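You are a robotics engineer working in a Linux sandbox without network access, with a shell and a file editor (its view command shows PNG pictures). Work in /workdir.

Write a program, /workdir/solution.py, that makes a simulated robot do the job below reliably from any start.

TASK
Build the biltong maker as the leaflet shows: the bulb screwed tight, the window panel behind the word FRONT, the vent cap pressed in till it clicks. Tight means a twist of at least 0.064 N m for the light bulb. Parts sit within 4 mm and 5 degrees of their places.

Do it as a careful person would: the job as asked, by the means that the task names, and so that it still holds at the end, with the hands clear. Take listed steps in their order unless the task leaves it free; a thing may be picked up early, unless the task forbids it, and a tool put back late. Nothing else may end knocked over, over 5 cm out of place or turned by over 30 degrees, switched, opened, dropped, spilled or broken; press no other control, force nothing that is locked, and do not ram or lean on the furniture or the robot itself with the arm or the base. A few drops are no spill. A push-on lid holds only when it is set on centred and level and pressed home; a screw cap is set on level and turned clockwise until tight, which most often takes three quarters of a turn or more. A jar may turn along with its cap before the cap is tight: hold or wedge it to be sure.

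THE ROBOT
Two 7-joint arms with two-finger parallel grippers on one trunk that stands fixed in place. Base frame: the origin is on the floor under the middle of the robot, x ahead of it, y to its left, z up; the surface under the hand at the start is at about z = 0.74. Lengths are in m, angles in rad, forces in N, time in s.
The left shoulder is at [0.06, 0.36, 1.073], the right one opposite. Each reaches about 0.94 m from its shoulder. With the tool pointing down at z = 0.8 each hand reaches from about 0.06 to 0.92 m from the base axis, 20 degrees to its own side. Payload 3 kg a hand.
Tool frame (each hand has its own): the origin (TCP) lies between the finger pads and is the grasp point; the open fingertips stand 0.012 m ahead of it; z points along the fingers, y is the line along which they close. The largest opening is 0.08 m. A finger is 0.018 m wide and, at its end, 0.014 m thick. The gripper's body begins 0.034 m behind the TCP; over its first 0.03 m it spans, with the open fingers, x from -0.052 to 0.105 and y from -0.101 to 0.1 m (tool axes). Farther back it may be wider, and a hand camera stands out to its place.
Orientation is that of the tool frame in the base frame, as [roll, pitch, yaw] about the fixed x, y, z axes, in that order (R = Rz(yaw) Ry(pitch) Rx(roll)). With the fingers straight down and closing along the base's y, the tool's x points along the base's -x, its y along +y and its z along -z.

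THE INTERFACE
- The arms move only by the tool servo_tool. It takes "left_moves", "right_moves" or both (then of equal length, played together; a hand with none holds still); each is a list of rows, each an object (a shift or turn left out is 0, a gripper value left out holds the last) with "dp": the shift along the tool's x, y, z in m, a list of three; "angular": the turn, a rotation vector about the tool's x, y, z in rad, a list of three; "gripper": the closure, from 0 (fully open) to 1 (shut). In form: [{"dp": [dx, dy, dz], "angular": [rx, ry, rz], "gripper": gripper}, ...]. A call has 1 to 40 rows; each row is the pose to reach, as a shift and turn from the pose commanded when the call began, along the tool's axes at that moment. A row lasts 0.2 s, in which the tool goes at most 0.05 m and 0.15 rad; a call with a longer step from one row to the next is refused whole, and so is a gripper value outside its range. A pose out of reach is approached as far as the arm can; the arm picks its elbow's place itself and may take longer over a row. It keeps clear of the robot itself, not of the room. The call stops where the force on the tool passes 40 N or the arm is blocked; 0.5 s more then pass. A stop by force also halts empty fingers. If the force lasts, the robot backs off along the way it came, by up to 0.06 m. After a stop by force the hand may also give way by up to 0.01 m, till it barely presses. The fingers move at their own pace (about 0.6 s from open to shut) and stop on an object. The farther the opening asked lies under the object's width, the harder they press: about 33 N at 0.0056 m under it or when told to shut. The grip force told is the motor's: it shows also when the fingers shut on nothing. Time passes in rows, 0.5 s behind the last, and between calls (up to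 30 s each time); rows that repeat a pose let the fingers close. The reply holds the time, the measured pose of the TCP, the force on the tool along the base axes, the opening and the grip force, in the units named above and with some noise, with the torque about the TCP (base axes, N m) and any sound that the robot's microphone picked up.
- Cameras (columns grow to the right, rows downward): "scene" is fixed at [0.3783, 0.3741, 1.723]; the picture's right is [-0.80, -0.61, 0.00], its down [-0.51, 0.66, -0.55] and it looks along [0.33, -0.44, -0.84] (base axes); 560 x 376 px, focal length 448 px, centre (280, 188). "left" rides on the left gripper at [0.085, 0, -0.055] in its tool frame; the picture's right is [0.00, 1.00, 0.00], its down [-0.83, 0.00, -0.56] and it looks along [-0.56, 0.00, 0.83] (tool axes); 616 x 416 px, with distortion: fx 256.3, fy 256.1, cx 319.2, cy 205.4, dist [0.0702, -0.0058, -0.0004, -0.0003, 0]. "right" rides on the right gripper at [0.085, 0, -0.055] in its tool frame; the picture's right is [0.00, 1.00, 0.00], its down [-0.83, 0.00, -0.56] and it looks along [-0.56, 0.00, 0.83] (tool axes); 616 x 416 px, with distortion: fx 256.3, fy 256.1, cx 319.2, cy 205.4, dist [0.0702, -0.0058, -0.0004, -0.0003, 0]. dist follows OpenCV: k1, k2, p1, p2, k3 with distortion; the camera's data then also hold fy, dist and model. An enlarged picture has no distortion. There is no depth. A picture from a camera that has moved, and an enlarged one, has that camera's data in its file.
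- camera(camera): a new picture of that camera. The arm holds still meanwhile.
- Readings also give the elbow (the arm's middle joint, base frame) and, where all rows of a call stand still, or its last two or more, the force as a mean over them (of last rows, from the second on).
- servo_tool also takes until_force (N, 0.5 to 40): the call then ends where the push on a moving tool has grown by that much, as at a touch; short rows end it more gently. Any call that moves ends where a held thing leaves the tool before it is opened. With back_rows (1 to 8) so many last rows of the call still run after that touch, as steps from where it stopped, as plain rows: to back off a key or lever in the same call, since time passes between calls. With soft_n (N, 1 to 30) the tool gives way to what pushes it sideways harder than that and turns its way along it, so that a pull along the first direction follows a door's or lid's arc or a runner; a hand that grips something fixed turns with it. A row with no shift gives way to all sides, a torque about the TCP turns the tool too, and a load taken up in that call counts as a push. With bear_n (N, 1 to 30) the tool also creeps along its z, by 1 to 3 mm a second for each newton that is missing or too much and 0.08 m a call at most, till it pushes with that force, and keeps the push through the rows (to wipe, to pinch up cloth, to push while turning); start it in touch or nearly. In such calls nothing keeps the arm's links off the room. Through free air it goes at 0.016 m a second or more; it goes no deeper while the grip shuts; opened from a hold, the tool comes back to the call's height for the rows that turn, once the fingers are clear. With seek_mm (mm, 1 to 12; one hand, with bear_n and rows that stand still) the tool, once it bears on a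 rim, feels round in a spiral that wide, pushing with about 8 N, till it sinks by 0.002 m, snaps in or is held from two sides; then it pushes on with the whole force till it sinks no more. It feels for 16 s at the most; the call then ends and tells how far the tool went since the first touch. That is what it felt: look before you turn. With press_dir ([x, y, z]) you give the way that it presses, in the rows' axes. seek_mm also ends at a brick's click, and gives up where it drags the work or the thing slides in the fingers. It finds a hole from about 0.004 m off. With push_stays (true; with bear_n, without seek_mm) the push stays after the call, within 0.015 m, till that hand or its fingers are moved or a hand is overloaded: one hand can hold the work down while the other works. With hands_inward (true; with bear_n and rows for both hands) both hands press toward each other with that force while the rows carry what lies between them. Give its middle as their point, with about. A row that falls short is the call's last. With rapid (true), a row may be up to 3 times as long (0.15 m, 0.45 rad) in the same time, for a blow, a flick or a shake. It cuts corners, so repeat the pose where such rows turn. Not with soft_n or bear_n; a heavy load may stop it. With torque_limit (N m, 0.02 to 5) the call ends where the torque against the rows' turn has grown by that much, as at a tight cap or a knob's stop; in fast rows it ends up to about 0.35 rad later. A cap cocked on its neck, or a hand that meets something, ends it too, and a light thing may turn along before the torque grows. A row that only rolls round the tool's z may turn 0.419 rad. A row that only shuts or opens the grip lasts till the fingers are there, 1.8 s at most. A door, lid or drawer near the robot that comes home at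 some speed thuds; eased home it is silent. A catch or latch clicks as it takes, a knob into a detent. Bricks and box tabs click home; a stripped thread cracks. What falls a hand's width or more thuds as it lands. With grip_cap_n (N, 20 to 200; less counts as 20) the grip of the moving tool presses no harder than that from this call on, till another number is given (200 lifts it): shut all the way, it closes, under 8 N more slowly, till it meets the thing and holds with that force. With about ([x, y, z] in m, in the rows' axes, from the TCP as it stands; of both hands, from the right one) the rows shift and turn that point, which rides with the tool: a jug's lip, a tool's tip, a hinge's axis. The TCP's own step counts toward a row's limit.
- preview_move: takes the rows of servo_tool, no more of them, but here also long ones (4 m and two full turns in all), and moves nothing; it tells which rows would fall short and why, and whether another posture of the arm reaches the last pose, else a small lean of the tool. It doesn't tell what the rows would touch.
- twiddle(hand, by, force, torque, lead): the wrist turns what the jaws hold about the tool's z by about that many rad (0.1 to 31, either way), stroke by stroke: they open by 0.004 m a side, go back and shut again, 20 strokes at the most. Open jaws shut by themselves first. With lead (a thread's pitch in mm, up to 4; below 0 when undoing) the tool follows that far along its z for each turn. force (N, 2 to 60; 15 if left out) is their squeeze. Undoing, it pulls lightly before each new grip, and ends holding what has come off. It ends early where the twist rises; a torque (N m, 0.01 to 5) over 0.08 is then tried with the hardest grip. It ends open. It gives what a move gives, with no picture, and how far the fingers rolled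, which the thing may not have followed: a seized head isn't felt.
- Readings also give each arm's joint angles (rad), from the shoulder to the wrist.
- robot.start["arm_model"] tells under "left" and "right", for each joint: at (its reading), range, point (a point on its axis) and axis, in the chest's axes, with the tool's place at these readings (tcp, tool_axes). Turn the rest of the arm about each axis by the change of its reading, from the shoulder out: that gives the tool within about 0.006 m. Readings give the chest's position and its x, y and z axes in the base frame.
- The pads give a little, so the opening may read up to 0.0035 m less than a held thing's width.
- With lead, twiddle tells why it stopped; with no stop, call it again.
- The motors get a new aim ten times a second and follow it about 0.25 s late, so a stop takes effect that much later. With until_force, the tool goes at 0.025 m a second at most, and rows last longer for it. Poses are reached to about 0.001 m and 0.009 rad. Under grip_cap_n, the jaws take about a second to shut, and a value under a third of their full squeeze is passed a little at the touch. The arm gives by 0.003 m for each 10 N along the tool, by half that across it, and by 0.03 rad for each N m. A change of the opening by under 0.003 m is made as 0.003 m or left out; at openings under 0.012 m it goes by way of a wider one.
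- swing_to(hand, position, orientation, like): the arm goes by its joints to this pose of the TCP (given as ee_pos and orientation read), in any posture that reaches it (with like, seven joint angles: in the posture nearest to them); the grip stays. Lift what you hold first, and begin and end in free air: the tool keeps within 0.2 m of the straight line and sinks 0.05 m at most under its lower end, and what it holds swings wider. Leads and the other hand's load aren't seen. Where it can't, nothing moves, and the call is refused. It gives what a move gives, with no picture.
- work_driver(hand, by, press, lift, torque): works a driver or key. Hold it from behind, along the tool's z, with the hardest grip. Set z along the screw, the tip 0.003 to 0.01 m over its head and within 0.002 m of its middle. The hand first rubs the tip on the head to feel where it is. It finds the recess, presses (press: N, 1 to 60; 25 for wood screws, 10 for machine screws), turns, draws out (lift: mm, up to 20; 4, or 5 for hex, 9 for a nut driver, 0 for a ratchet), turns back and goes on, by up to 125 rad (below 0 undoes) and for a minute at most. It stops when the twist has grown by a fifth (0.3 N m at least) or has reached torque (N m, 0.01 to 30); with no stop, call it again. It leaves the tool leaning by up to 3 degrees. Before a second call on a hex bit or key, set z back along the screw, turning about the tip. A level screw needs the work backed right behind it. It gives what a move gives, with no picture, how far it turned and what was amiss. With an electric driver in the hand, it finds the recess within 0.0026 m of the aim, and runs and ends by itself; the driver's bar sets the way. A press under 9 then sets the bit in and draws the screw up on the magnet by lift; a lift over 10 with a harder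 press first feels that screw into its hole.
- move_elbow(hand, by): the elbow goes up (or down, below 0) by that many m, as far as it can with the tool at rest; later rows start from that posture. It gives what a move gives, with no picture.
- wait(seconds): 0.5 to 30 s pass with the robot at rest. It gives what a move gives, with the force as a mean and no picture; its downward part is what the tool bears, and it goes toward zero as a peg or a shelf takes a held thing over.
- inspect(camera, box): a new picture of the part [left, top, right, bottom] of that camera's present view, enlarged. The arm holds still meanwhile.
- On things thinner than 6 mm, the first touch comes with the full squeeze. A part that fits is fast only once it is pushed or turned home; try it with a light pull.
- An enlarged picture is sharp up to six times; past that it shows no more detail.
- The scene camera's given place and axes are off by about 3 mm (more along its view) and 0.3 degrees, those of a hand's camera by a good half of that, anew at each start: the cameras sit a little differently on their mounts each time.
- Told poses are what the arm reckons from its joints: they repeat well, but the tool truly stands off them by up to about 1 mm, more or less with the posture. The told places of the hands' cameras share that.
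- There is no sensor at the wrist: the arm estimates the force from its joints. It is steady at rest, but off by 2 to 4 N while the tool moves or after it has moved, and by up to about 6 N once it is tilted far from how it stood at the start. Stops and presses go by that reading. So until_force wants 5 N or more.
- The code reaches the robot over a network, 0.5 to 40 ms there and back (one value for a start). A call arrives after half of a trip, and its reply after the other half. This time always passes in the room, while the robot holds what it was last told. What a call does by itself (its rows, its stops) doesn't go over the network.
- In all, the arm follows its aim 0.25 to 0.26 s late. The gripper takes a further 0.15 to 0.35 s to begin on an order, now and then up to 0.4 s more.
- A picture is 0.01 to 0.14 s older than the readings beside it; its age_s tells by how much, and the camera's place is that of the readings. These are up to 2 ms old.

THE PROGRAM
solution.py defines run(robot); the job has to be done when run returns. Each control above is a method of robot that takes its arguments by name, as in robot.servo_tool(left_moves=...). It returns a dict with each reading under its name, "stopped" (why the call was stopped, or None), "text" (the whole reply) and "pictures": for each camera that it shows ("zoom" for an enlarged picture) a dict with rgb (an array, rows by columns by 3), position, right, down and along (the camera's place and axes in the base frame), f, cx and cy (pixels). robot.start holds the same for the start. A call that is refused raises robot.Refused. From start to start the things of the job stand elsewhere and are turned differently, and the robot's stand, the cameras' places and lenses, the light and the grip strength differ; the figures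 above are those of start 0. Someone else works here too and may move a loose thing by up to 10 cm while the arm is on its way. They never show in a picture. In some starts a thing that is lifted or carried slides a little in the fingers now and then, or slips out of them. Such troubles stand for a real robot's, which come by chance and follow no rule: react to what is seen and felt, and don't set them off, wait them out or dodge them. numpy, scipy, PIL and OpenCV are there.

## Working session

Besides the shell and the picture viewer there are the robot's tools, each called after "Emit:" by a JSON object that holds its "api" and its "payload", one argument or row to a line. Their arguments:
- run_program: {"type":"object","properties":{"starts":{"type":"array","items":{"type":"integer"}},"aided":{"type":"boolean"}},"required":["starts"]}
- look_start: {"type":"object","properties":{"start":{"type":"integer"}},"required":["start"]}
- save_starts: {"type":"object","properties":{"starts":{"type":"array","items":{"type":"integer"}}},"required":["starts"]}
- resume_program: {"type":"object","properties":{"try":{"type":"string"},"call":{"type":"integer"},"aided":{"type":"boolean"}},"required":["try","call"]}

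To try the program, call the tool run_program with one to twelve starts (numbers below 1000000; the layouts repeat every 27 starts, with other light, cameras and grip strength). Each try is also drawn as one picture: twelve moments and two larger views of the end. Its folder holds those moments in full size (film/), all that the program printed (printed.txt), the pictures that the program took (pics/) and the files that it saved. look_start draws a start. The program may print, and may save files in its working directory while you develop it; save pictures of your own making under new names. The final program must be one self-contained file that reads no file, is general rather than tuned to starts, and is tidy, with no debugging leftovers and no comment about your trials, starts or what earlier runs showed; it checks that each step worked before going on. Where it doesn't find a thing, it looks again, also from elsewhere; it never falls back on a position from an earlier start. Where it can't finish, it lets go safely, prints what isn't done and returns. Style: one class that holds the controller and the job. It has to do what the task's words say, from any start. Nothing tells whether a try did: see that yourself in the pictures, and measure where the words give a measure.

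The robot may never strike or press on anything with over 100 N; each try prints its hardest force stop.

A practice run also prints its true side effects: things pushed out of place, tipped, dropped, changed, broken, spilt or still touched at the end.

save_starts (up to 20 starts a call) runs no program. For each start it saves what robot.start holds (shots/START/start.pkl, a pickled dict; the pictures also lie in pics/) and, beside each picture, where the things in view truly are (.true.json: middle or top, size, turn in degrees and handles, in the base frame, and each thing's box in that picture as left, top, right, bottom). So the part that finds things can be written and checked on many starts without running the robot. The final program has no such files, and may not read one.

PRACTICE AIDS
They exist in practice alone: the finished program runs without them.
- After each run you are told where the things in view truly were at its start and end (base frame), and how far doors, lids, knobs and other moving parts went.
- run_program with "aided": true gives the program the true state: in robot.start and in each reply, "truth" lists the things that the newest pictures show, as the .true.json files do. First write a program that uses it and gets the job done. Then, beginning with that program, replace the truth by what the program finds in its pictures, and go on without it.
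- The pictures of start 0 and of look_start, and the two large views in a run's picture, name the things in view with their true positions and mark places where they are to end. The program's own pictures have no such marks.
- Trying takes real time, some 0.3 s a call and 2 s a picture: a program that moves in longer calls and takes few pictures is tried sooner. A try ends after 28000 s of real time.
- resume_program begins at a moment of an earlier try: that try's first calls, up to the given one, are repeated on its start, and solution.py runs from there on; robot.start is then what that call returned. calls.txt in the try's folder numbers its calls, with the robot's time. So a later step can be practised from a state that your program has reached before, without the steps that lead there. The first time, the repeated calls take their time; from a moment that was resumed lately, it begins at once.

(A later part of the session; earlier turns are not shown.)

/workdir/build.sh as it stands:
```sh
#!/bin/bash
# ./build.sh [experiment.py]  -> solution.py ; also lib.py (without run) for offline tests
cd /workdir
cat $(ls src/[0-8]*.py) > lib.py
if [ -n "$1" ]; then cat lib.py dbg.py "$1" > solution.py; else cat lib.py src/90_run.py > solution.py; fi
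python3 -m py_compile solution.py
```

Emit:
{"api": "run_program", "payload": {
  "starts": [150,148],
  "aided": true
}}

```text
start 150: the program ran to its end; ended at 1103 s after 416 calls; force stops 0; side effects: none; picture: runs/051_start150/film.png
truly, at the start (base frame, m): back panel middle [0.785, 0.249, 0.866], turned 25.0 degrees; window panel middle [0.829, 0.155, 0.866], turned 25.0 degrees; gauze panel middle [0.805, 0.208, 0.865], turned 25.0 degrees; gauze panel middle [0.849, 0.114, 0.865], turned 25.0 degrees; drip pan middle [0.643, -0.44, 0.749], turned -84.0 degrees; hanging rod middle [0.594, -0.116, 0.76], turned -89.0 degrees; hanging rod middle [0.629, -0.116, 0.76], turned -89.0 degrees; hanging rod middle [0.664, -0.115, 0.76], turned -89.0 degrees; vented lid middle [0.814, -0.42, 0.758], turned -90.0 degrees; light bulb middle [0.617, 0.059, 0.78], turned -85.0 degrees; vent cap middle [0.62, -0.273, 0.752], turned 180.0 degrees; bulb stand middle [0.617, 0.059, 0.752], turned -85.0 degrees; rod rest middle [0.628, -0.116, 0.75], turned -89.0 degrees; panel holder middle [0.82, 0.176, 0.758], turned -65.0 degrees
truly, at the end (base frame, m): back panel middle [0.834, -0.146, 0.869], turned 90.0 degrees; window panel middle [0.699, -0.147, 0.869], turned -90.0 degrees; gauze panel middle [0.767, -0.044, 0.869], turned 180.0 degrees; gauze panel middle [0.766, -0.251, 0.87], turned 0.0 degrees; drip pan middle [0.767, -0.144, 0.867], turned -90.0 degrees; hanging rod middle [0.801, -0.148, 0.971], turned -90.0 degrees; hanging rod middle [0.628, -0.098, 0.76], turned -87.0 degrees; hanging rod middle [0.766, -0.148, 0.971], turned -90.0 degrees; vented lid middle [0.814, -0.42, 0.758], turned -90.0 degrees; light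 bulb middle [0.767, -0.146, 0.815], turned -84.0 degrees; vent cap middle [0.62, -0.273, 0.752], turned 180.0 degrees
PUSH [311] rod at [-0.14  0.03  0.02] rest [-0.138  0.03   0.   ]
TROUBLE [311] the fingers can't get at the rod
PUSH [322] rod at [-0.14  0.03  0.02] rest [-0.138  0.03   0.   ]
TROUBLE [322] the fingers can't get at the rod
PUSH [333] rod at [-0.14  0.03  0.02] rest [-0.138  0.03   0.   ]
TROUBLE [333] the fingers can't get at the rod
PUSH [344] rod at [-0.14  0.03  0.02] rest [-0.138  0.03   0.   ]
TROUBLE [344] the fingers can't get at the rod
TROUBLE [359] the rod is nowhere to be seen
PUSH [370] rod at [-0.14  0.03  0.02] rest [-0.138  0.03   0.   ]
TROUBLE [370] the fingers can't get at the rod
FAILED r1
PUSH [370] rod at [-0.104  0.03   0.02 ] rest [-0.138  0.03   0.   ]
   pushed to [-0.104  0.07   0.02 ]
TROUBLE [375] there is no way to get the rod to its place

start 148: the program ran to its end; ended at 843 s after 331 calls; force stops 0; side effects: none; picture: runs/051_start148/film.png
truly, at the start (base frame, m): back panel middle [0.831, 0.287, 0.866], turned -12.0 degrees; window panel middle [0.81, 0.185, 0.866], turned -12.0 degrees; gauze panel middle [0.822, 0.242, 0.865], turned -12.0 degrees; gauze panel middle [0.801, 0.14, 0.865], turned -12.0 degrees; drip pan middle [0.58, -0.377, 0.749], turned -95.0 degrees; hanging rod middle [0.549, -0.052, 0.76], turned -99.0 degrees; hanging rod middle [0.584, -0.057, 0.76], turned -99.0 degrees; hanging rod middle [0.619, -0.062, 0.76], turned -99.0 degrees; vented lid middle [0.801, -0.385, 0.758], turned -117.0 degrees; light bulb middle [0.551, 0.147, 0.78], turned -99.0 degrees; vent cap middle [0.585, -0.223, 0.752], turned -106.0 degrees; bulb stand middle [0.551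, 0.147, 0.752], turned -99.0 degrees; panel holder middle [0.815, 0.207, 0.758], turned -102.0 degrees; rod rest middle [0.583, -0.057, 0.75], turned -99.0 degrees; grooved base middle [0.745, -0.07, 0.804], turned -90.0 degrees
truly, at the end (base frame, m): back panel middle [0.815, -0.069, 0.87], turned -90.0 degrees; window panel middle [0.674, -0.07, 0.87], turned -90.0 degrees; gauze panel middle [0.744, 0.034, 0.87], turned -180.0 degrees; gauze panel middle [0.745, -0.171, 0.869], turned 0.0 degrees; drip pan middle [0.745, -0.07, 0.867], turned -90.0 degrees; hanging rod middle [0.779, -0.068, 0.971], turned -90.0 degrees; hanging rod middle [0.709, -0.07, 0.971], turned -90.0 degrees; hanging rod middle [0.744, -0.069, 0.971], turned -90.0 degrees; vented lid middle [0.801, -0.385, 0.758], turned -117.0 degrees; light bulb middle [0.745, -0.07, 0.815], turned -99.0 degrees; vent cap middle [0.585, -0.223, 0.752], turned -106.0 degrees
PUSH [283] rod at [-0.128  0.008  0.02 ] rest [-0.162  0.013  0.   ]
   pushed to [-0.158  0.012  0.02 ]
TROUBLE [291] there is no way to get the rod to its place
```

```bash
cd /workdir && ./build.sh && awk 'length>100' solution.py; python3 w/lint.py; cp solution.py w/solution_final3.py; rm -rf w/src_final3; cp -r src w/src_final3; tail -5 solution.py; grep -n "open(\|truth\|pickle" solution.py
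```

```text
field never read pixel
field never read weight
field never read strength
field never read offsets
        print(f"Not done: {left}." if left else "The biltong maker is built.")


def run(robot):
    Builder(robot).build()
```

Emit:
{"api": "run_program", "payload": {
  "starts": [152,153,154,155,156,157,158,159,160,161,162,163]
}}

```text
start 152: the program ran to its end; ended at 1019 s after 417 calls; force stops 0; side effects: none; picture: runs/052_start152/film.png
truly, at the start (base frame, m): back panel middle [0.728, 0.393, 0.866], turned -17.0 degrees; window panel middle [0.698, 0.293, 0.866], turned -17.0 degrees; gauze panel middle [0.715, 0.349, 0.865], turned -17.0 degrees; gauze panel middle [0.685, 0.249, 0.865], turned -17.0 degrees; drip pan middle [0.544, -0.308, 0.749], turned 90.0 degrees; hanging rod middle [0.493, 0.028, 0.76], turned -80.0 degrees; hanging rod middle [0.527, 0.034, 0.76], turned -80.0 degrees; hanging rod middle [0.562, 0.04, 0.76], turned -80.0 degrees; vented lid middle [0.728, -0.299, 0.758], turned -99.0 degrees; light bulb middle [0.503, 0.203, 0.78], turned -82.0 degrees; vent cap middle [0.553, -0.135, 0.752], turned -67.0 degrees; panel holder middle [0.705, 0.315, 0.758], turned -107.0 degrees; bulb stand middle [0.503, 0.203, 0.752], turned -82.0 degrees; leaflet middle [0.947, -0.184, 0.873], turned -89.0 degrees; grooved base middle [0.695, 0.03, 0.804], turned -90.0 degrees
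truly, at the end (base frame, m): back panel middle [0.762, 0.03, 0.869], turned -90.0 degrees; window panel middle [0.627, 0.03, 0.869], turned -90.0 degrees; gauze panel middle [0.695, 0.132, 0.87], turned 180.0 degrees; gauze panel middle [0.694, -0.072, 0.87], turned 0.0 degrees; drip pan middle [0.694, 0.032, 0.867], turned 90.0 degrees; hanging rod middle [0.66, 0.028, 0.971], turned -90.0 degrees; hanging rod middle [0.695, 0.029, 0.971], turned 90.0 degrees; hanging rod middle [0.729, 0.031, 0.971], turned 90.0 degrees; vented lid middle [0.695, 0.03, 0.995], turned -90.0 degrees; light bulb middle [0.695, 0.03, 0.815], turned -81.0 degrees; vent cap middle [0.695, 0.03, 1.015], turned -68.0 degrees
Trouble: the lid slipped out of the fingers.
Trouble: the lid slipped out of the fingers.
The biltong maker is built.

start 153: the program ran to its end; ended at 937 s after 383 calls; force stops 0; side effects: none; picture: runs/052_start153/film.png
truly, at the start (base frame, m): back panel middle [0.683, 0.344, 0.866], turned 11.0 degrees; window panel middle [0.703, 0.242, 0.866], turned 11.0 degrees; gauze panel middle [0.692, 0.299, 0.865], turned 11.0 degrees; gauze panel middle [0.712, 0.197, 0.865], turned 11.0 degrees; drip pan middle [0.589, -0.407, 0.749], turned -84.0 degrees; hanging rod middle [0.54, -0.059, 0.76], turned -87.0 degrees; hanging rod middle [0.575, -0.057, 0.76], turned -87.0 degrees; hanging rod middle [0.61, -0.055, 0.76], turned -87.0 degrees; vented lid middle [0.801, -0.367, 0.758], turned -114.0 degrees; light bulb middle [0.536, 0.097, 0.78], turned -83.0 degrees; vent cap middle [0.583, -0.235, 0.752], turned -57.0 degrees; panel holder middle [0.699, 0.264, 0.758], turned -79.0 degrees; bulb stand middle [0.536, 0.097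, 0.752], turned -83.0 degrees; grooved base middle [0.745, -0.07, 0.804], turned -90.0 degrees; rod rest middle [0.575, -0.057, 0.75], turned -87.0 degrees
truly, at the end (base frame, m): back panel middle [0.812, -0.069, 0.869], turned -90.0 degrees; window panel middle [0.677, -0.07, 0.869], turned -90.0 degrees; gauze panel middle [0.744, 0.032, 0.869], turned 180.0 degrees; gauze panel middle [0.745, -0.172, 0.869], turned 0.0 degrees; drip pan middle [0.745, -0.068, 0.867], turned -90.0 degrees; hanging rod middle [0.744, -0.069, 0.971], turned -90.0 degrees; hanging rod middle [0.779, -0.072, 0.971], turned -90.0 degrees; vented lid middle [0.744, -0.07, 0.995], turned -90.0 degrees; vent cap middle [0.744, -0.07, 1.015], turned -57.0 degrees
The biltong maker is built.

start 154: the program ran to its end; ended at 849 s after 359 calls; force stops 0; side effects: none; picture: runs/052_start154/film.png
truly, at the start (base frame, m): back panel middle [0.662, 0.39, 0.866], turned -10.0 degrees; window panel middle [0.644, 0.288, 0.866], turned -10.0 degrees; gauze panel middle [0.654, 0.345, 0.865], turned -10.0 degrees; gauze panel middle [0.636, 0.242, 0.865], turned -10.0 degrees; drip pan middle [0.521, -0.327, 0.749], turned -95.0 degrees; hanging rod middle [0.483, -0.015, 0.76], turned -92.0 degrees; hanging rod middle [0.518, -0.016, 0.76], turned -92.0 degrees; hanging rod middle [0.553, -0.016, 0.76], turned -92.0 degrees; vented lid middle [0.742, -0.352, 0.758], turned -91.0 degrees; light bulb middle [0.534, 0.145, 0.78], turned -76.0 degrees; vent cap middle [0.499, -0.173, 0.752], turned -80.0 degrees; panel holder middle [0.648, 0.31, 0.758], turned -100.0 degrees; bulb stand middle [0.534, 0.145, 0.752], turned -76.0 degrees; grooved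 base middle [0.695, -0.02, 0.804], turned -90.0 degrees; rod rest middle [0.517, -0.016, 0.75], turned -92.0 degrees
truly, at the end (base frame, m): back panel middle [0.761, -0.02, 0.869], turned -90.0 degrees; window panel middle [0.626, -0.02, 0.869], turned -90.0 degrees; gauze panel middle [0.694, 0.082, 0.869], turned -180.0 degrees; gauze panel middle [0.693, -0.122, 0.869], turned 0.0 degrees; drip pan middle [0.693, -0.019, 0.867], turned -89.0 degrees; hanging rod middle [0.728, -0.019, 0.971], turned -90.0 degrees; vented lid middle [0.693, -0.02, 0.995], turned -90.0 degrees; light bulb middle [0.694, -0.02, 0.815], turned -76.0 degrees; vent cap middle [0.693, -0.02, 1.015], turned -80.0 degrees
The biltong maker is built.

start 155: the program ran to its end; ended at 883 s after 364 calls; force stops 0; side effects: none; picture: runs/052_start155/film.png
truly, at the start (base frame, m): back panel middle [0.753, 0.391, 0.866], turned -5.0 degrees; window panel middle [0.744, 0.287, 0.866], turned -5.0 degrees; gauze panel middle [0.749, 0.345, 0.865], turned -5.0 degrees; gauze panel middle [0.74, 0.241, 0.865], turned -5.0 degrees; drip pan middle [0.556, -0.364, 0.749], turned -79.0 degrees; hanging rod middle [0.491, -0.021, 0.76], turned -81.0 degrees; hanging rod middle [0.525, -0.016, 0.76], turned -81.0 degrees; hanging rod middle [0.56, -0.01, 0.76], turned -81.0 degrees; vented lid middle [0.753, -0.295, 0.758], turned -84.0 degrees; light bulb middle [0.544, 0.232, 0.78], turned -113.0 degrees; vent cap middle [0.584, -0.198, 0.752], turned -108.0 degrees; bulb stand middle [0.544, 0.232, 0.752], turned -113.0 degrees; rod rest middle [0.525, -0.016, 0.75], turned -81.0 degrees
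truly, at the end (base frame, m): back panel middle [0.762, -0.019, 0.869], turned -90.0 degrees; window panel middle [0.627, -0.02, 0.869], turned -90.0 degrees; gauze panel middle [0.694, 0.082, 0.869], turned -180.0 degrees; gauze panel middle [0.694, -0.122, 0.87], turned 0.0 degrees; drip pan middle [0.694, -0.018, 0.867], turned 90.0 degrees; hanging rod middle [0.658, -0.019, 0.971], turned -90.0 degrees; hanging rod middle [0.693, -0.022, 0.971], turned -90.0 degrees; hanging rod middle [0.728, -0.02, 0.971], turned 90.0 degrees; vented lid middle [0.693, -0.02, 0.995], turned -90.0 degrees; light bulb middle [0.694, -0.02, 0.815], turned -112.0 degrees; vent cap middle [0.693, -0.02, 1.015], turned -106.0 degrees
The biltong maker is built.

start 156: the program ran to its end; ended at 1043 s after 420 calls; force stops 0; side effects: bd rod on the floor; picture: runs/052_start156/film.png
truly, at the start (base frame, m): back panel middle [0.794, 0.354, 0.866], turned 7.0 degrees; window panel middle [0.806, 0.251, 0.866], turned 7.0 degrees; gauze panel middle [0.799, 0.308, 0.865], turned 7.0 degrees; gauze panel middle [0.812, 0.205, 0.865], turned 7.0 degrees; drip pan middle [0.592, -0.321, 0.749], turned -80.0 degrees; hanging rod middle [0.541, -0.004, 0.76], turned -87.0 degrees; hanging rod middle [0.503, -0.182, 0.746], turned 90.0 degrees; hanging rod middle [0.611, 0.0, 0.76], turned -87.0 degrees; vented lid middle [0.776, -0.357, 0.758], turned 97.0 degrees; light bulb middle [0.571, 0.211, 0.78], turned -88.0 degrees; vent cap middle [0.614, -0.166, 0.752], turned -80.0 degrees; bulb stand middle [0.571, 0.211, 0.752], turned -88.0 degrees; rod rest middle [0.576, -0.002, 0.75], turned -87.0 degrees; panel holder middle [0.804, 0.273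, 0.758], turned -83.0 degrees; grooved base middle [0.745, -0.02, 0.804], turned -90.0 degrees
truly, at the end (base frame, m): back panel middle [0.811, -0.02, 0.869], turned -90.0 degrees; window panel middle [0.676, -0.021, 0.869], turned -90.0 degrees; gauze panel middle [0.743, 0.082, 0.87], turned -180.0 degrees; gauze panel middle [0.744, -0.122, 0.869], turned 0.0 degrees; drip pan middle [0.743, -0.019, 0.867], turned -90.0 degrees; hanging rod middle [0.226, -0.279, 0.006], turned -111.0 degrees; hanging rod middle [0.708, -0.02, 0.971], turned 90.0 degrees; hanging rod middle [0.778, -0.019, 0.971], turned -90.0 degrees; vented lid middle [0.776, -0.357, 0.758], turned 97.0 degrees; light bulb middle [0.743, -0.02, 0.815], turned -88.0 degrees; vent cap middle [0.614, -0.166, 0.752], turned -80.0 degrees
Trouble: the back slipped out of the fingers.
Trouble: the rod slipped out of the fingers.
Trouble: the rod is nowhere to be seen.
Trouble: the rod is nowhere to be seen.
Trouble: the rod is nowhere to be seen.
Trouble: the rod is nowhere to be seen.
Trouble: the rod is nowhere to be seen.
Not done: hang a rod, put the lid on, set the vent cap in, press the vent cap till it clicks.

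start 157: the program ran to its end; ended at 921 s after 372 calls; force stops 0; side effects: none; picture: runs/052_start157/film.png
truly, at the start (base frame, m): back panel middle [0.73, 0.43, 0.866], turned -8.0 degrees; window panel middle [0.716, 0.327, 0.866], turned -8.0 degrees; gauze panel middle [0.724, 0.384, 0.865], turned -8.0 degrees; gauze panel middle [0.71, 0.281, 0.865], turned -8.0 degrees; drip pan middle [0.538, -0.35, 0.749], turned -83.0 degrees; hanging rod middle [0.496, 0.031, 0.76], turned -84.0 degrees; hanging rod middle [0.531, 0.034, 0.76], turned -84.0 degrees; hanging rod middle [0.566, 0.038, 0.76], turned -84.0 degrees; vented lid middle [0.744, -0.243, 0.758], turned 1.0 degrees; light bulb middle [0.549, 0.192, 0.78], turned -90.0 degrees; vent cap middle [0.507, -0.144, 0.752], turned -79.0 degrees
truly, at the end (base frame, m): back panel middle [0.762, 0.031, 0.869], turned -90.0 degrees; window panel middle [0.627, 0.031, 0.869], turned -90.0 degrees; gauze panel middle [0.694, 0.133, 0.87], turned 180.0 degrees; gauze panel middle [0.695, -0.072, 0.869], turned 0.0 degrees; drip pan middle [0.695, 0.031, 0.867], turned 90.0 degrees; hanging rod middle [0.66, 0.033, 0.971], turned -90.0 degrees; hanging rod middle [0.695, 0.033, 0.971], turned 90.0 degrees; hanging rod middle [0.729, 0.029, 0.971], turned 90.0 degrees; vented lid middle [0.695, 0.031, 0.995], turned 90.0 degrees; light bulb middle [0.694, 0.03, 0.815], turned -93.0 degrees; vent cap middle [0.695, 0.031, 1.015], turned -79.0 degrees
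The biltong maker is built.

start 158: the program ran to its end; ended at 932 s after 385 calls; force stops 0; side effects: none; picture: runs/052_start158/film.png
truly, at the start (base frame, m): back panel middle [0.767, 0.32, 0.866], turned -8.0 degrees; window panel middle [0.753, 0.217, 0.866], turned -8.0 degrees; gauze panel middle [0.761, 0.274, 0.865], turned -8.0 degrees; gauze panel middle [0.746, 0.171, 0.865], turned -8.0 degrees; drip pan middle [0.591, -0.36, 0.749], turned -74.0 degrees; hanging rod middle [0.532, -0.008, 0.76], turned -87.0 degrees; hanging rod middle [0.567, -0.006, 0.76], turned -87.0 degrees; hanging rod middle [0.602, -0.004, 0.76], turned -87.0 degrees; vented lid middle [0.79, -0.439, 0.758], turned -80.0 degrees; light bulb middle [0.552, 0.193, 0.78], turned -80.0 degrees; vent cap middle [0.655, -0.194, 0.752], turned -102.0 degrees; bulb stand middle [0.552, 0.193, 0.752], turned -80.0 degrees; rod rest middle [0.566, -0.006, 0.75], turned -87.0 degrees; panel holder middle [0.756, 0.239, 0.758], turned -98.0 degrees; grooved base middle [0.745, -0.02, 0.804], turned -90.0 degrees
truly, at the end (base frame, m): back panel middle [0.811, -0.02, 0.869], turned -90.0 degrees; window panel middle [0.675, -0.02, 0.869], turned -90.0 degrees; gauze panel middle [0.744, 0.083, 0.87], turned -180.0 degrees; gauze panel middle [0.743, -0.121, 0.869], turned 0.0 degrees; drip pan middle [0.742, -0.018, 0.867], turned -90.0 degrees; hanging rod middle [0.708, -0.018, 0.971], turned -90.0 degrees; hanging rod middle [0.743, -0.018, 0.971], turned -90.0 degrees; hanging rod middle [0.778, -0.018, 0.971], turned 90.0 degrees; vented lid middle [0.743, -0.019, 0.995], turned -90.0 degrees; light bulb middle [0.743, -0.019, 0.815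], turned -80.0 degrees; vent cap middle [0.743, -0.019, 1.015], turned -102.0 degrees
The biltong maker is built.

start 159: the program ran to its end; ended at 926 s after 386 calls; force stops 0; side effects: none; picture: runs/052_start159/film.png
truly, at the start (base frame, m): back panel middle [0.74, 0.211, 0.866], turned -3.0 degrees; window panel middle [0.735, 0.107, 0.866], turned -3.0 degrees; gauze panel middle [0.738, 0.165, 0.865], turned -3.0 degrees; gauze panel middle [0.733, 0.061, 0.865], turned -3.0 degrees; drip pan middle [0.566, -0.547, 0.749], turned 94.0 degrees; hanging rod middle [0.481, -0.139, 0.76], turned -85.0 degrees; hanging rod middle [0.516, -0.136, 0.76], turned -85.0 degrees; hanging rod middle [0.551, -0.133, 0.76], turned -85.0 degrees; vented lid middle [0.726, -0.389, 0.758], turned -90.0 degrees; light bulb middle [0.522, 0.089, 0.78], turned -108.0 degrees; vent cap middle [0.531, -0.359, 0.752], turned 73.0 degrees; bulb stand middle [0.522, 0.089, 0.752], turned -108.0 degrees; panel holder middle [0.737, 0.13, 0.758], turned -93.0 degrees; rod rest middle [0.515, -0.136, 0.75], turned -85.0 degrees; grooved base middle [0.695, -0.12, 0.804], turned -90.0 degrees
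truly, at the end (base frame, m): back panel middle [0.762, -0.119, 0.869], turned -90.0 degrees; window panel middle [0.627, -0.119, 0.869], turned -90.0 degrees; gauze panel middle [0.695, -0.018, 0.869], turned -180.0 degrees; gauze panel middle [0.695, -0.221, 0.869], turned 0.0 degrees; drip pan middle [0.695, -0.119, 0.867], turned 90.0 degrees; hanging rod middle [0.66, -0.119, 0.971], turned -90.0 degrees; hanging rod middle [0.695, -0.118, 0.971], turned -90.0 degrees; hanging rod middle [0.73, -0.12, 0.971], turned -90.0 degrees; vented lid middle [0.694, -0.119, 0.995], turned -90.0 degrees; light bulb middle [0.695, -0.12, 0.815], turned -108.0 degrees; vent cap middle [0.694, -0.119, 1.015], turned 73.0 degrees
The biltong maker is built.

start 160: the program ran to its end; ended at 877 s after 360 calls; force stops 0; side effects: none; picture: runs/052_start160/film.png
truly, at the start (base frame, m): back panel middle [0.719, 0.334, 0.866], turned 10.0 degrees; window panel middle [0.737, 0.231, 0.866], turned 10.0 degrees; gauze panel middle [0.727, 0.288, 0.865], turned 10.0 degrees; gauze panel middle [0.744, 0.186, 0.865], turned 10.0 degrees; drip pan middle [0.585, -0.336, 0.749], turned -87.0 degrees; hanging rod middle [0.546, -0.018, 0.76], turned -89.0 degrees; hanging rod middle [0.581, -0.017, 0.76], turned -89.0 degrees; hanging rod middle [0.616, -0.016, 0.76], turned -89.0 degrees; vented lid middle [0.788, -0.344, 0.758], turned 64.0 degrees; light bulb middle [0.54, 0.128, 0.78], turned -97.0 degrees; vent cap middle [0.573, -0.168, 0.752], turned -105.0 degrees; bulb stand middle [0.54, 0.128, 0.752], turned -97.0 degrees; panel holder middle [0.733, 0.254, 0.758], turned -80.0 degrees; rod rest middle [0.58, -0.017, 0.75],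 turned -89.0 degrees; grooved base middle [0.745, -0.02, 0.804], turned -90.0 degrees
truly, at the end (base frame, m): back panel middle [0.812, -0.02, 0.869], turned -90.0 degrees; window panel middle [0.676, -0.021, 0.869], turned -90.0 degrees; gauze panel middle [0.744, 0.082, 0.869], turned -180.0 degrees; gauze panel middle [0.745, -0.123, 0.87], turned 0.0 degrees; drip pan middle [0.742, -0.019, 0.867], turned -90.0 degrees; hanging rod middle [0.71, -0.021, 0.971], turned -90.0 degrees; hanging rod middle [0.744, -0.021, 0.971], turned -90.0 degrees; hanging rod middle [0.78, -0.021, 0.971], turned -90.0 degrees; vented lid middle [0.744, -0.021, 0.995], turned 90.0 degrees; light bulb middle [0.744, -0.02, 0.815], turned -97.0 degrees; vent cap middle [0.744, -0.021, 1.015], turned -105.0 degrees
The biltong maker is built.

start 161: the program ran to its end; ended at 957 s after 399 calls; force stops 0; side effects: none; picture: runs/052_start161/film.png
truly, at the start (base frame, m): back panel middle [0.838, 0.216, 0.866], turned -7.0 degrees; window panel middle [0.825, 0.112, 0.866], turned -7.0 degrees; gauze panel middle [0.832, 0.17, 0.865], turned -7.0 degrees; gauze panel middle [0.82, 0.066, 0.865], turned -7.0 degrees; drip pan middle [0.607, -0.464, 0.749], turned -20.0 degrees; hanging rod middle [0.53, -0.11, 0.76], turned -89.0 degrees; hanging rod middle [0.565, -0.109, 0.76], turned -89.0 degrees; hanging rod middle [0.6, -0.108, 0.76], turned -89.0 degrees; vented lid middle [0.824, -0.448, 0.758], turned -89.0 degrees; light bulb middle [0.589, 0.107, 0.78], turned -72.0 degrees; vent cap middle [0.632, -0.329, 0.752], turned -88.0 degrees; rod rest middle [0.564, -0.109, 0.75], turned -89.0 degrees; bulb stand middle [0.589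, 0.107, 0.752], turned -72.0 degrees; grooved base middle [0.745, -0.12, 0.804], turned -90.0 degrees
truly, at the end (base frame, m): back panel middle [0.811, -0.121, 0.869], turned -90.0 degrees; window panel middle [0.676, -0.121, 0.869], turned -90.0 degrees; gauze panel middle [0.743, -0.018, 0.87], turned -180.0 degrees; gauze panel middle [0.744, -0.223, 0.87], turned 0.0 degrees; drip pan middle [0.742, -0.12, 0.867], turned -90.0 degrees; hanging rod middle [0.709, -0.122, 0.971], turned -90.0 degrees; hanging rod middle [0.743, -0.119, 0.971], turned -90.0 degrees; hanging rod middle [0.778, -0.123, 0.971], turned -90.0 degrees; vented lid middle [0.743, -0.121, 0.995], turned -90.0 degrees; light bulb middle [0.743, -0.12, 0.815], turned -70.0 degrees; vent cap middle [0.743, -0.121, 1.015], turned -86.0 degrees
The biltong maker is built.

start 162: the program ran to its end; ended at 962 s after 388 calls; force stops 0; side effects: none; picture: runs/052_start162/film.png
truly, at the start (base frame, m): back panel middle [0.799, 0.269, 0.866], turned -7.0 degrees; window panel middle [0.787, 0.166, 0.866], turned -7.0 degrees; gauze panel middle [0.794, 0.223, 0.865], turned -7.0 degrees; gauze panel middle [0.782, 0.12, 0.865], turned -7.0 degrees; drip pan middle [0.536, -0.468, 0.749], turned -83.0 degrees; hanging rod middle [0.489, -0.103, 0.76], turned -97.0 degrees; hanging rod middle [0.523, -0.107, 0.76], turned -97.0 degrees; hanging rod middle [0.558, -0.112, 0.76], turned -97.0 degrees; vented lid middle [0.708, -0.428, 0.758], turned -87.0 degrees; light bulb middle [0.594, 0.094, 0.78], turned -79.0 degrees; vent cap middle [0.551, -0.305, 0.752], turned -87.0 degrees; panel holder middle [0.79, 0.188, 0.758], turned -97.0 degrees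; bulb stand middle [0.594, 0.094, 0.752], turned -79.0 degrees; grooved base middle [0.695, -0.12, 0.804], turned -90.0 degrees; rod rest middle [0.523, -0.107, 0.75], turned -97.0 degrees
truly, at the end (base frame, m): back panel middle [0.763, -0.121, 0.869], turned -90.0 degrees; window panel middle [0.628, -0.12, 0.869], turned -90.0 degrees; gauze panel middle [0.696, -0.018, 0.87], turned 180.0 degrees; gauze panel middle [0.695, -0.222, 0.869], turned 0.0 degrees; drip pan middle [0.696, -0.12, 0.867], turned 90.0 degrees; hanging rod middle [0.73, -0.121, 0.971], turned -90.0 degrees; vented lid middle [0.695, -0.119, 0.995], turned -90.0 degrees; light bulb middle [0.695, -0.12, 0.815], turned -77.0 degrees; vent cap middle [0.695, -0.119, 1.015], turned -87.0 degrees
The biltong maker is built.

start 163: the program ran to its end; ended at 914 s after 403 calls; force stops 0; side effects: none; picture: runs/052_start163/film.png
truly, at the start (base frame, m): back panel middle [0.766, 0.362, 0.866], turned -2.0 degrees; window panel middle [0.762, 0.258, 0.866], turned -2.0 degrees; gauze panel middle [0.764, 0.316, 0.865], turned -2.0 degrees; gauze panel middle [0.76, 0.212, 0.865], turned -2.0 degrees; drip pan middle [0.582, -0.277, 0.749], turned -98.0 degrees; hanging rod middle [0.536, 0.043, 0.76], turned -98.0 degrees; hanging rod middle [0.571, 0.039, 0.76], turned -98.0 degrees; hanging rod middle [0.605, 0.034, 0.76], turned -98.0 degrees; vented lid middle [0.779, -0.287, 0.758], turned -91.0 degrees; light bulb middle [0.566, 0.241, 0.78], turned -103.0 degrees; vent cap middle [0.565, -0.12, 0.752], turned -70.0 degrees; bulb stand middle [0.566, 0.241, 0.752], turned -103.0 degrees; panel holder middle [0.763, 0.281, 0.758], turned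 -92.0 degrees; grooved base middle [0.745, 0.03, 0.804], turned -90.0 degrees; rod rest middle [0.57, 0.039, 0.75], turned -98.0 degrees
truly, at the end (base frame, m): back panel middle [0.812, 0.03, 0.869], turned -90.0 degrees; window panel middle [0.676, 0.029, 0.869], turned -90.0 degrees; gauze panel middle [0.744, 0.132, 0.87], turned -180.0 degrees; gauze panel middle [0.744, -0.072, 0.87], turned 0.0 degrees; drip pan middle [0.744, 0.032, 0.867], turned -90.0 degrees; hanging rod middle [0.709, 0.029, 0.971], turned -90.0 degrees; hanging rod middle [0.743, 0.029, 0.971], turned -90.0 degrees; hanging rod middle [0.778, 0.031, 0.971], turned -90.0 degrees; vented lid middle [0.778, -0.287, 0.758], turned -92.0 degrees; light bulb middle [0.744, 0.03, 0.815], turned -101.0 degrees; vent cap middle [0.565, -0.12, 0.752], turned -70.0 degrees
Trouble: the right elbow finds no clear way.
Trouble: the right elbow finds no clear way.
Trouble: the right elbow finds no clear way.
Trouble: the right elbow finds no clear way.
Trouble: the right elbow finds no clear way.
Trouble: the right elbow finds no clear way.
Not done: put the lid on, set the vent cap in, press the vent cap till it clicks.
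```

```bash
cd /workdir && sed -n 130,250p src/30_motion.py; tail -50 runs/052_start163/calls.txt | tr '\n' ';'
```

```text
    def set_width(self, hand, width):
        closure = float(np.clip(1 - width / OPEN, 0, 1))
        self.call("servo_tool", **{hand + "_moves": [{"gripper": closure}, {}]})

    def path_to(self, hand, *stops):
        """The tool's pose, and from there on the poses by which it passes the stops."""
        here = self.pose(hand)
        return np.concatenate([here[None], path_through([tool_angles(hand, here), *stops], 0.02)])

    def lack_of_room(self, hand, way, things, berth):
        """How far a way is from being clear; near its ends it may be as tight as it is there."""
        path = self.path_to(hand, *way)
        ramp = 0.004 * np.arange(len(path)) - 0.003
        margins = np.array(self.margins(hand, path, self.width(hand), things, self.held[hand]))
        wanted = np.minimum(margins[:, :1] + ramp, margins[:, -1:] + ramp[::-1])
        wanted = np.minimum(wanted, [[0.012], [0.018], [berth]])
        return ((wanted - margins) * np.where(margins > 0.003, 0.5, 1)).max()

    def route(self, hand, goal, things, berth=0.018, bends=0):
        """How far the best way to the goal is from being clear, and its stops, as tool angles.

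        The fingers and what they hold keep the given berth from the things. If no plain way is
        clear, the best one is bent so many times at random, and each change for the better is kept.
        """
        ways = ways_between(tool_angles(hand, self.pose(hand)), tool_angles(hand, goal))
        least, best = np.inf, None
        for way in ways + [None] * bends:
            way = way or bent(best, self.random)
            lack = self.lack_of_room(hand, way, things, berth)
            if lack < least:
                least, best = lack, way
            if lack <= 0:
                break
        return least, best

    def travel(self, hand, *course):
        """Takes the tool to the first pose of a course, ready to go straight through the rest."""
        other, things = OTHER[hand], self.others(self.held[hand])
        self.courses[hand] = course
        if not self.held[other] and not self.parked(other) and self.crosses(hand, course, things):
            self.park(other)
        self.go(hand, course[0], things)
        if len(course) > 1:
            path = self.path_to(hand, *(tool_angles(hand, pose) for pose in course[1:]))
            self.swing(hand, self.best_swing(hand, path, things + self.arm(other), 10)[2])

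    def crosses(self, hand, course, things):
        """Whether the way to a course, or the course itself, leads close by the other arm."""
        _, way = self.route(hand, course[0], things)
        path = self.path_to(hand, *way, *(tool_angles(hand, pose) for pose in course))
        _, *alone = self.margins(hand, path, OPEN, [], self.held[hand])
        _, *beside = self.margins(hand, path, OPEN, self.arm(OTHER[hand]), self.held[hand])
        return (np.array(beside) < np.minimum(alone, 0.03)).any()

    def go(self, hand, goal, things):
        """Takes the tool round the things to the goal; a load keeps over the clutter if it can."""
        things = things + self.arm(OTHER[hand])
        wishes = [([CLUTTER], 0.04, 0), ([CLUTTER], 0.018, 100), ([], 0.018, 400)]
        for clutter, berth, bends in wishes[not self.held[hand]:]:
            lack, way = self.route(hand, goal, things + clutter, berth, bends)
            if lack <= 0:
                break
        if lack > 0.01:
            raise RuntimeError(f"the {hand} hand finds no clear way")
        for stop in way[1:]:
            self.advance(hand, stop, things)

    def advance(self, hand, end, things):
        """Goes one leg of a way, in parts if the elbow would else drift into something."""
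        path = self.path_to(hand, end)
        cost, lack, swing = self.best_swing(hand, path, things, 30)
        if cost > 0.003 and len(path) > 6:
            self.advance(hand, (tool_angles(hand, path[0]) + end) / 2, things)
            self.advance(hand, end, things)
        elif lack > 0.02:
            raise RuntimeError(f"the {hand} elbow finds no clear way")
        else:
            self.swing(hand, swing)
            if not self.move(hand, path[-1]):
                self.move(hand, path[0])
                raise RuntimeError(f"the {hand} hand was stopped on its way")

    def best_swing(self, hand, path, things, swivel_left):
        """How to swing the elbow so that it stays clear, though it drifts round, along the path.

        It gives a cost, the clearance or reach that is still lacking, and the joint angles to pass.
        At the path's end the elbow should be no farther round than swivel_left.
        """
        def gaps(links):
            return np.min([clearance(*link, things + self.room) for link in links], 0)

        model, options = self.models[hand], []
        wanted = np.minimum(gaps(arm_links(hand, self.shoulders[hand], path)[1]) - 0.004, 0.025)
        for third in (self.joints(hand)[2], 0, 0.3, -0.3, 0.6, -0.6, 0.9, -0.9):
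            swing = joints_round(model, self.joints(hand), third)
            postures, miss = joints_along(model, swing[-1], path)
            before, after = (gaps(links_at(hand, model, part)) for part in (swing, postures))
            lack = max(min(before[0], wanted[0]) - before.min(), (wanted - after).max(),
                       miss - 0.002, 0)
            drift = max(abs(swivel_of(model, postures[-1])) - swivel_left,
                        40 * (abs(postures[-1][2]) - 1), 0)
            options.append((lack + drift / 2000, lack, swing))
            if options[-1][0] < 0.001:
                break
        return min(options, key=lambda option: option[0])

    def swing(self, hand, postures):
        """Swings the elbow through the postures, in steps so small that the tool stays put."""
        place = {"position": self.now[hand + "_ee_pos"],
                 "orientation": self.now[hand + "_orientation"]}
        for angles in postures[:0:-12][::-1]:
            self.call("swing_to", hand=hand, like=angles.tolist(), **place)

    def parked(self, hand):
        return np.linalg.norm(self.pose(hand)[:3, 3] - PARK[hand]) < 0.02

    def park(self, hand):
        self.go(hand, tool(PARK[hand]), self.others(self.held[hand]))
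354 835.7 s servo_tool;355 835.7 s inspect;356 838.8 s servo_tool;357 838.8 s inspect;358 844.1 s servo_tool;359 844.1 s inspect;360 844.1 s inspect;361 848.8 s servo_tool;362 848.8 s inspect;363 851.9 s servo_tool;364 851.9 s inspect;365 857.1 s servo_tool;366 857.2 s inspect;367 857.2 s inspect;368 861.8 s servo_tool;369 861.8 s inspect;370 864.8 s servo_tool;371 864.8 s inspect;372 869.3 s swing_to;373 870.8 s servo_tool;374 871.7 s swing_to;375 872.4 s swing_to;376 873.9 s servo_tool;377 875.0 s swing_to;378 876.5 s servo_tool;379 877.4 s swing_to;380 878.1 s swing_to;381 879.6 s servo_tool;382 881.0 s swing_to;383 881.8 s swing_to;384 883.4 s servo_tool;385 884.4 s swing_to;386 885.9 s servo_tool;387 887.1 s swing_to;388 888.8 s servo_tool;389 890.4 s servo_tool;390 893.6 s servo_tool;391 895.0 s servo_tool;392 896.9 s servo_tool;393 899.4 s servo_tool;394 901.6 s servo_tool;395 903.0 s servo_tool;396 904.6 s servo_tool;397 906.1 s servo_tool;398 908.0 s servo_tool;399 909.5 s servo_tool;400 911.1 s servo_tool;401 912.4 s swing_to;402 913.1 s swing_to;403 914.5 s servo_tool;
```

View /workdir/runs/052_start163/film.png

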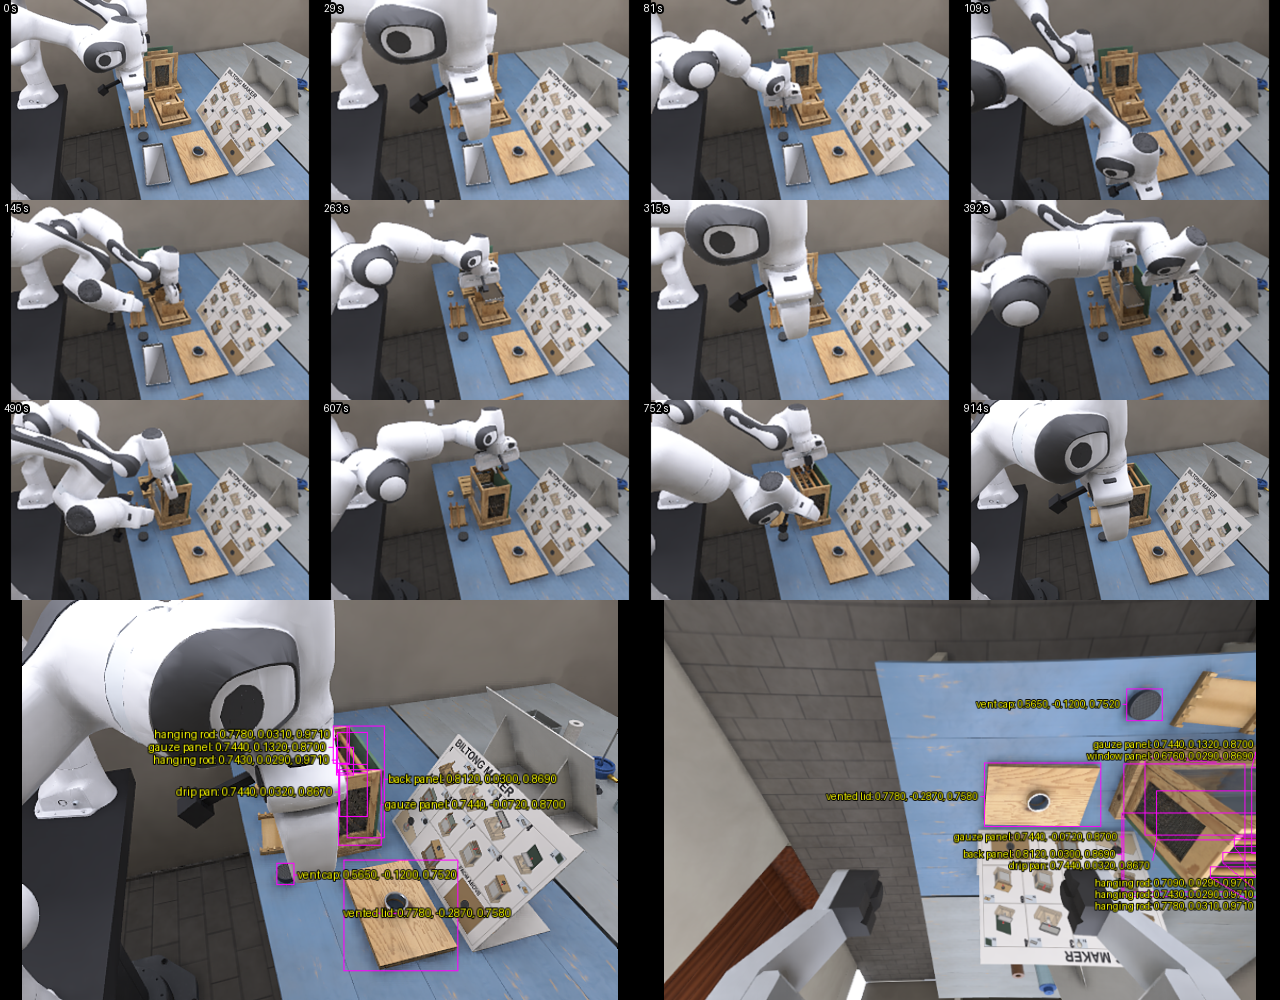

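```bash
cd /workdir && ./build.sh e10.py; cat src/15_arm.py
```

```text
# Ways and arms

def tool_angles(hand, pose):
    """A tool pose as position, yaw, roll and tilt, the yaw wound as this hand's wrist allows."""
    yaw, roll, pitch = Rotation.from_matrix((pose @ DOWN)[:3, :3]).as_euler("ZXY", degrees=True)
    middle = -60 * SIDE[hand]
    return np.r_[pose[:3, 3], middle + wrap(yaw - middle), roll, -pitch]


def tool_poses(values):
    """The tool poses for rows of tool angles."""
    poses, angles = np.tile(np.eye(4), (len(values), 1, 1)), values[:, 3:] * (1, 1, -1)
    poses[:, :3, :3] = Rotation.from_euler("ZXY", angles, degrees=True).as_matrix()
    poses[:, :3, 3] = values[:, :3]
    return poses @ DOWN


def leg_length(start, end):
    """The length of a leg between two sets of tool angles, a turn of 2 degrees counting as 1 cm."""
    return max(np.linalg.norm(end[:3] - start[:3]), np.abs(end[3:] - start[3:]).sum() / 200)


def way_length(way):
    """The length of a way, each stop counting as 4 cm."""
    return sum(map(leg_length, way, way[1:])) + 0.04 * len(way)


def path_through(stops, step, ease=False):
    """Tool poses along straight legs, a step apart at most; with ease, closer near the stops."""
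    values = []
    for start, end in zip(stops[:-1], stops[1:]):
        steps = leg_length(start, end) / step
        share = np.linspace(0, 1, int(np.ceil(steps)) + 1)[1:]
        if ease:
            speed = np.minimum(1, np.arange(1, np.ceil(steps) + 3) / 3)
            speed = np.minimum(speed, speed[::-1])
            share = np.cumsum(speed) / speed.sum()
        values += list(start + share[:, None] * (end - start))
    return tool_poses(np.array(values or stops[-1:]))


def ways_between(start, end):
    """Plain ways from start to end, over the top or round the front, the shortest first."""
    ways = [[start, end]]
    for height, inward in product(np.arange(0.85, 1.33, 0.04), (1.2, 0.7, 0.62, 0.54, 0.47)):
        rise = [np.r_[stop[:2], max(stop[2], height), stop[3:]] for stop in (start, end)]
        near = [np.r_[min(stop[0], inward), stop[1:]] for stop in rise]
        ways += [[start, near[0], end], [start, near[1], end], [start, *near, end],
                 [start, rise[0], *near, rise[1], end],
                 [start, rise[0], np.r_[near[0][:3], end[3:]], rise[1], end],
                 [start, rise[0], np.r_[near[1][:3], start[3:]], rise[1], end]]
    distinct = {}
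    for way in ways:
        way = [way[0], *(b for a, b in zip(way, way[1:]) if leg_length(a, b) > 1e-6)]
        distinct[np.round(way, 3).tobytes()] = way
    return sorted(distinct.values(), key=way_length)


def bent(way, random):
    """A way whose stops have swerved a little; a way with few stops may get one more."""
    way = list(way)
    if len(way) < 3 or (len(way) < 5 and random.random() < 0.5):
        leg = random.integers(1, len(way))
        way.insert(leg, way[leg - 1] + random.random() * (way[leg] - way[leg - 1]))
    swerves = random.normal(size=(len(way) - 2, 6)) * (0.05, 0.07, 0.06, 20, 8, 10)
    return [way[0], *(way[1:-1] + swerves * random.random()), way[-1]]


def angle_between(a, b):
    return np.degrees(np.arccos(np.clip(dot(a, b), -1, 1)))


def frames(origins, x_axes, z_axes):
    poses = np.tile(np.eye(4), (len(origins), 1, 1))
    x_axes = unit(x_axes - dot(x_axes, z_axes)[:, None] * z_axes)
    poses[:, :3] = np.stack([x_axes, np.cross(z_axes, x_axes), z_axes, origins], -1)
    return poses


def arm_links(hand, shoulder, poses):
    """For each tool pose, with the elbow up: the arm's reach to spare, and where its links are.

    The room left in the wrist joints counts as reach too, at two millimetres a degree.
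    """
    pointing = poses[:, :3, 2]
    knuckle = poses[:, :3, 3] - WRIST_TO_TCP * pointing
    wrist, forearm = knuckle, unit(knuckle - shoulder - (0, 0, UPPER_ARM))
    for _ in range(4):
        outward = knuckle - wrist + FOREARM * forearm
        outward = unit(outward - dot(outward, pointing)[:, None] * pointing)
        wrist = knuckle - WRIST_OFFSET * outward
        span = np.linalg.norm(wrist - shoulder, axis=1)
        along = unit(wrist - shoulder)
        up = unit((0, 0, 1) - along[:, 2:] * along)
        cosine = (UPPER_ARM ** 2 + span ** 2 - FOREARM ** 2) / (2 * UPPER_ARM * span)
        lift = np.arccos(np.clip(cosine, -1, 1))
        elbow = shoulder + UPPER_ARM * (np.cos(lift)[:, None] * along + np.sin(lift)[:, None] * up)
        slope = -FOREARM_BEND - np.arcsin(UPPER_ARM * np.sin(lift) / FOREARM)
        forearm = np.cos(slope)[:, None] * along + np.sin(slope)[:, None] * up
    bend = np.degrees(np.arctan2(dot(forearm, outward), dot(forearm, pointing)))
    swivel = angle_between(np.cross(outward, pointing), np.cross(up, along))
    roll = np.degrees(np.arctan2(dot(outward, poses[:, :3, 1]), -dot(outward, poses[:, :3, 0])))
    roll = wrap(roll * SIDE[hand] - (ROLL_INWARD - ROLL_OUTWARD) / 2)
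    room = np.minimum.reduce([bend + 9, 170 - bend, 110 - swivel,
                              (ROLL_INWARD + ROLL_OUTWARD) / 2 - 8 - np.abs(roll)])
    spare = np.minimum.reduce([UPPER_ARM + FOREARM - span, span - 0.28, room / 500])
    return spare, link_boxes(hand, elbow, wrist, knuckle, up, pointing)


def link_boxes(hand, elbow, wrist, knuckle, up, pointing):
    """The wrist and the forearm, each as its poses and its boxes; both bulge to the inner side."""
    bulge = np.array([-0.06, 0.125]) * SIDE[hand]
    wrist_boxes = [box((-0.1, 0.05), 0.06, (-0.085, 0.055)), box((-0.145, -0.035), bulge, 0.055)]
    arm_boxes = [box(0.06, bulge, (-FOREARM, 0)),
                 box(0.06, 0.115, (-FOREARM - 0.06, 0.07 - FOREARM))]
    return [(frames(knuckle, knuckle - wrist, pointing), np.array(wrist_boxes)),
            (frames(wrist, up, unit(wrist - elbow)), np.array(arm_boxes))]


def linkage(model, angles):
    """At these joint angles: the tool's pose, a point on each joint's axis, and those axes."""
    pose, points, axes = model["chest"], [], []
    for point, axis, angle in zip(model["point"], model["axis"], angles - model["at"]):
        points.append(apply(pose, point))
        axes.append(pose[:3, :3] @ axis)
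        pose = pose @ about(point, twist(np.r_[0, 0, 0, np.multiply(axis, angle)]))
    tip = shift(*model["tcp"])
    tip[:3, :3] = np.transpose(model["tool_axes"])
    return pose @ tip, np.array(points), np.array(axes)


def swivel_of(model, angles):
    """By how many degrees the elbow's axis is off level."""
    return np.degrees(np.arcsin(linkage(model, angles)[2][3, 2]))


def joint_rates(pose, points, axes):
    return np.vstack([np.cross(axes, pose[:3, 3] - points).T, axes.T])


def joints_for(model, angles, goal):
    """The joint angles for a nearby tool pose: the arm turns its joints as little as may be."""
    for _ in range(8):
        pose, points, axes = linkage(model, angles)
        rates = joint_rates(pose, points, axes)
        miss = np.r_[goal[:3, 3] - pose[:3, 3], untwist(goal @ inverse(pose))[3:]]
        if np.abs(miss).max() < 0.001:
            break
        for _ in range(2):
            step = rates.T @ np.linalg.solve(rates @ rates.T + 1e-4 * np.eye(6), miss)
            allowed = np.clip(angles + step, *np.transpose(model["range"]))
            rates[:, allowed != angles + step] = 0
        angles = allowed
    return angles


def joints_round(model, angles, third):
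    """Postures, a small step apart, that swing the elbow round till the third joint has this angle.

    The tool stays where it is. With that joint at zero, the elbow is on top.
    """
    goal, postures = linkage(model, angles)[0], [angles]
    low, high = np.transpose(model["range"])
    way = np.sign(third - angles[2])
    while len(postures) < 80 and way * (third - angles[2]) > 0.02:
        idle = np.linalg.svd(joint_rates(*linkage(model, angles)))[2][-1]
        step = 0.05 * way * idle * np.sign(idle[2])
        room = np.where(step > 0, high - angles, angles - low)
        if abs(idle[2]) < 0.1 or (room < 3 * np.abs(step)).any():
            break
        angles = joints_for(model, angles + step, goal)
        postures.append(angles)
    return postures


def joints_along(model, angles, poses):
    """The joint angles as the tool moves on from the first pose, and by how much it falls short."""
    postures, miss = [angles], 0
    for goal in poses[1:] @ inverse(poses[0]) @ linkage(model, angles)[0]:
        postures.append(joints_for(model, postures[-1], goal))
        error = untwist(inverse(goal) @ linkage(model, postures[-1])[0])
        miss = max(miss, np.linalg.norm(error * (1, 1, 1, 0.2, 0.2, 0.2)))
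    return postures, miss


def links_at(hand, model, postures):
    """Where the wrist and the forearm are in each of the postures."""
    places = []
    for angles in postures:
        pose, points, axes = linkage(model, angles)
        knuckle, up = apply(pose, (0, 0, -WRIST_TO_TCP)), np.cross(points[5] - points[3], axes[3])
        places.append((points[3], points[5], knuckle, up, pose[:3, 2]))
    return link_boxes(hand, *np.swapaxes(places, 0, 1))


def separation(poses, boxes, item):
    """How far boxes, carried by each of the poses, keep from a thing; negative for an overlap."""
    relative = inverse(item.pose) @ poses
    own = relative[:, :3, :3].transpose(0, 2, 1)
    fixed = np.broadcast_to(np.eye(3), own.shape)
    crossed = np.cross(own[:, :, None], fixed[:, None]).reshape(-1, 9, 3)
    crossed[np.linalg.norm(crossed, axis=-1) < 1e-4] = (0, 0, 1)
    axes = np.concatenate([fixed, own, unit(crossed)], 1).transpose(0, 2, 1)
    turned = own @ axes
    theirs = item.shape.boxes
    apart = ((boxes.mean(1) @ turned + relative[:, None, :3, 3] @ axes)[:, :, None]
             - (theirs.mean(1) @ axes)[:, None])
    sizes = ((np.ptp(boxes, axis=1) @ np.abs(turned))[:, :, None]
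             + (np.ptp(theirs, axis=1) @ np.abs(axes))[:, None]) / 2
    return (np.abs(apart) - sizes).max(-1).min((1, 2))


def clearance(poses, boxes, things):
    """How far boxes, carried by each of the poses, keep from all the things, up to 5 cm."""
    gaps = np.full(len(poses), 0.05)
    corners = boxes.reshape(-1, 3)
    middles = poses[:, :3] @ np.r_[(corners.min(0) + corners.max(0)) / 2, 1]
    for item in things:
        local, theirs = apply(inverse(item.pose), middles), item.shape.boxes.reshape(-1, 3)
        away = np.linalg.norm(local - np.clip(local, theirs.min(0), theirs.max(0)), axis=1)
        near = np.flatnonzero(away < np.linalg.norm(np.ptp(corners, axis=0)) / 2 + gaps)
        for first in range(0, len(near), 300):
            some = near[first:first + 300]
            gaps[some] = np.minimum(gaps[some], separation(poses[some], boxes, item))
    return gaps


def obstacle(pose, *boxes):
    return SimpleNamespace(kind="obstacle", pose=pose, shape=SimpleNamespace(boxes=np.array(boxes)))
```

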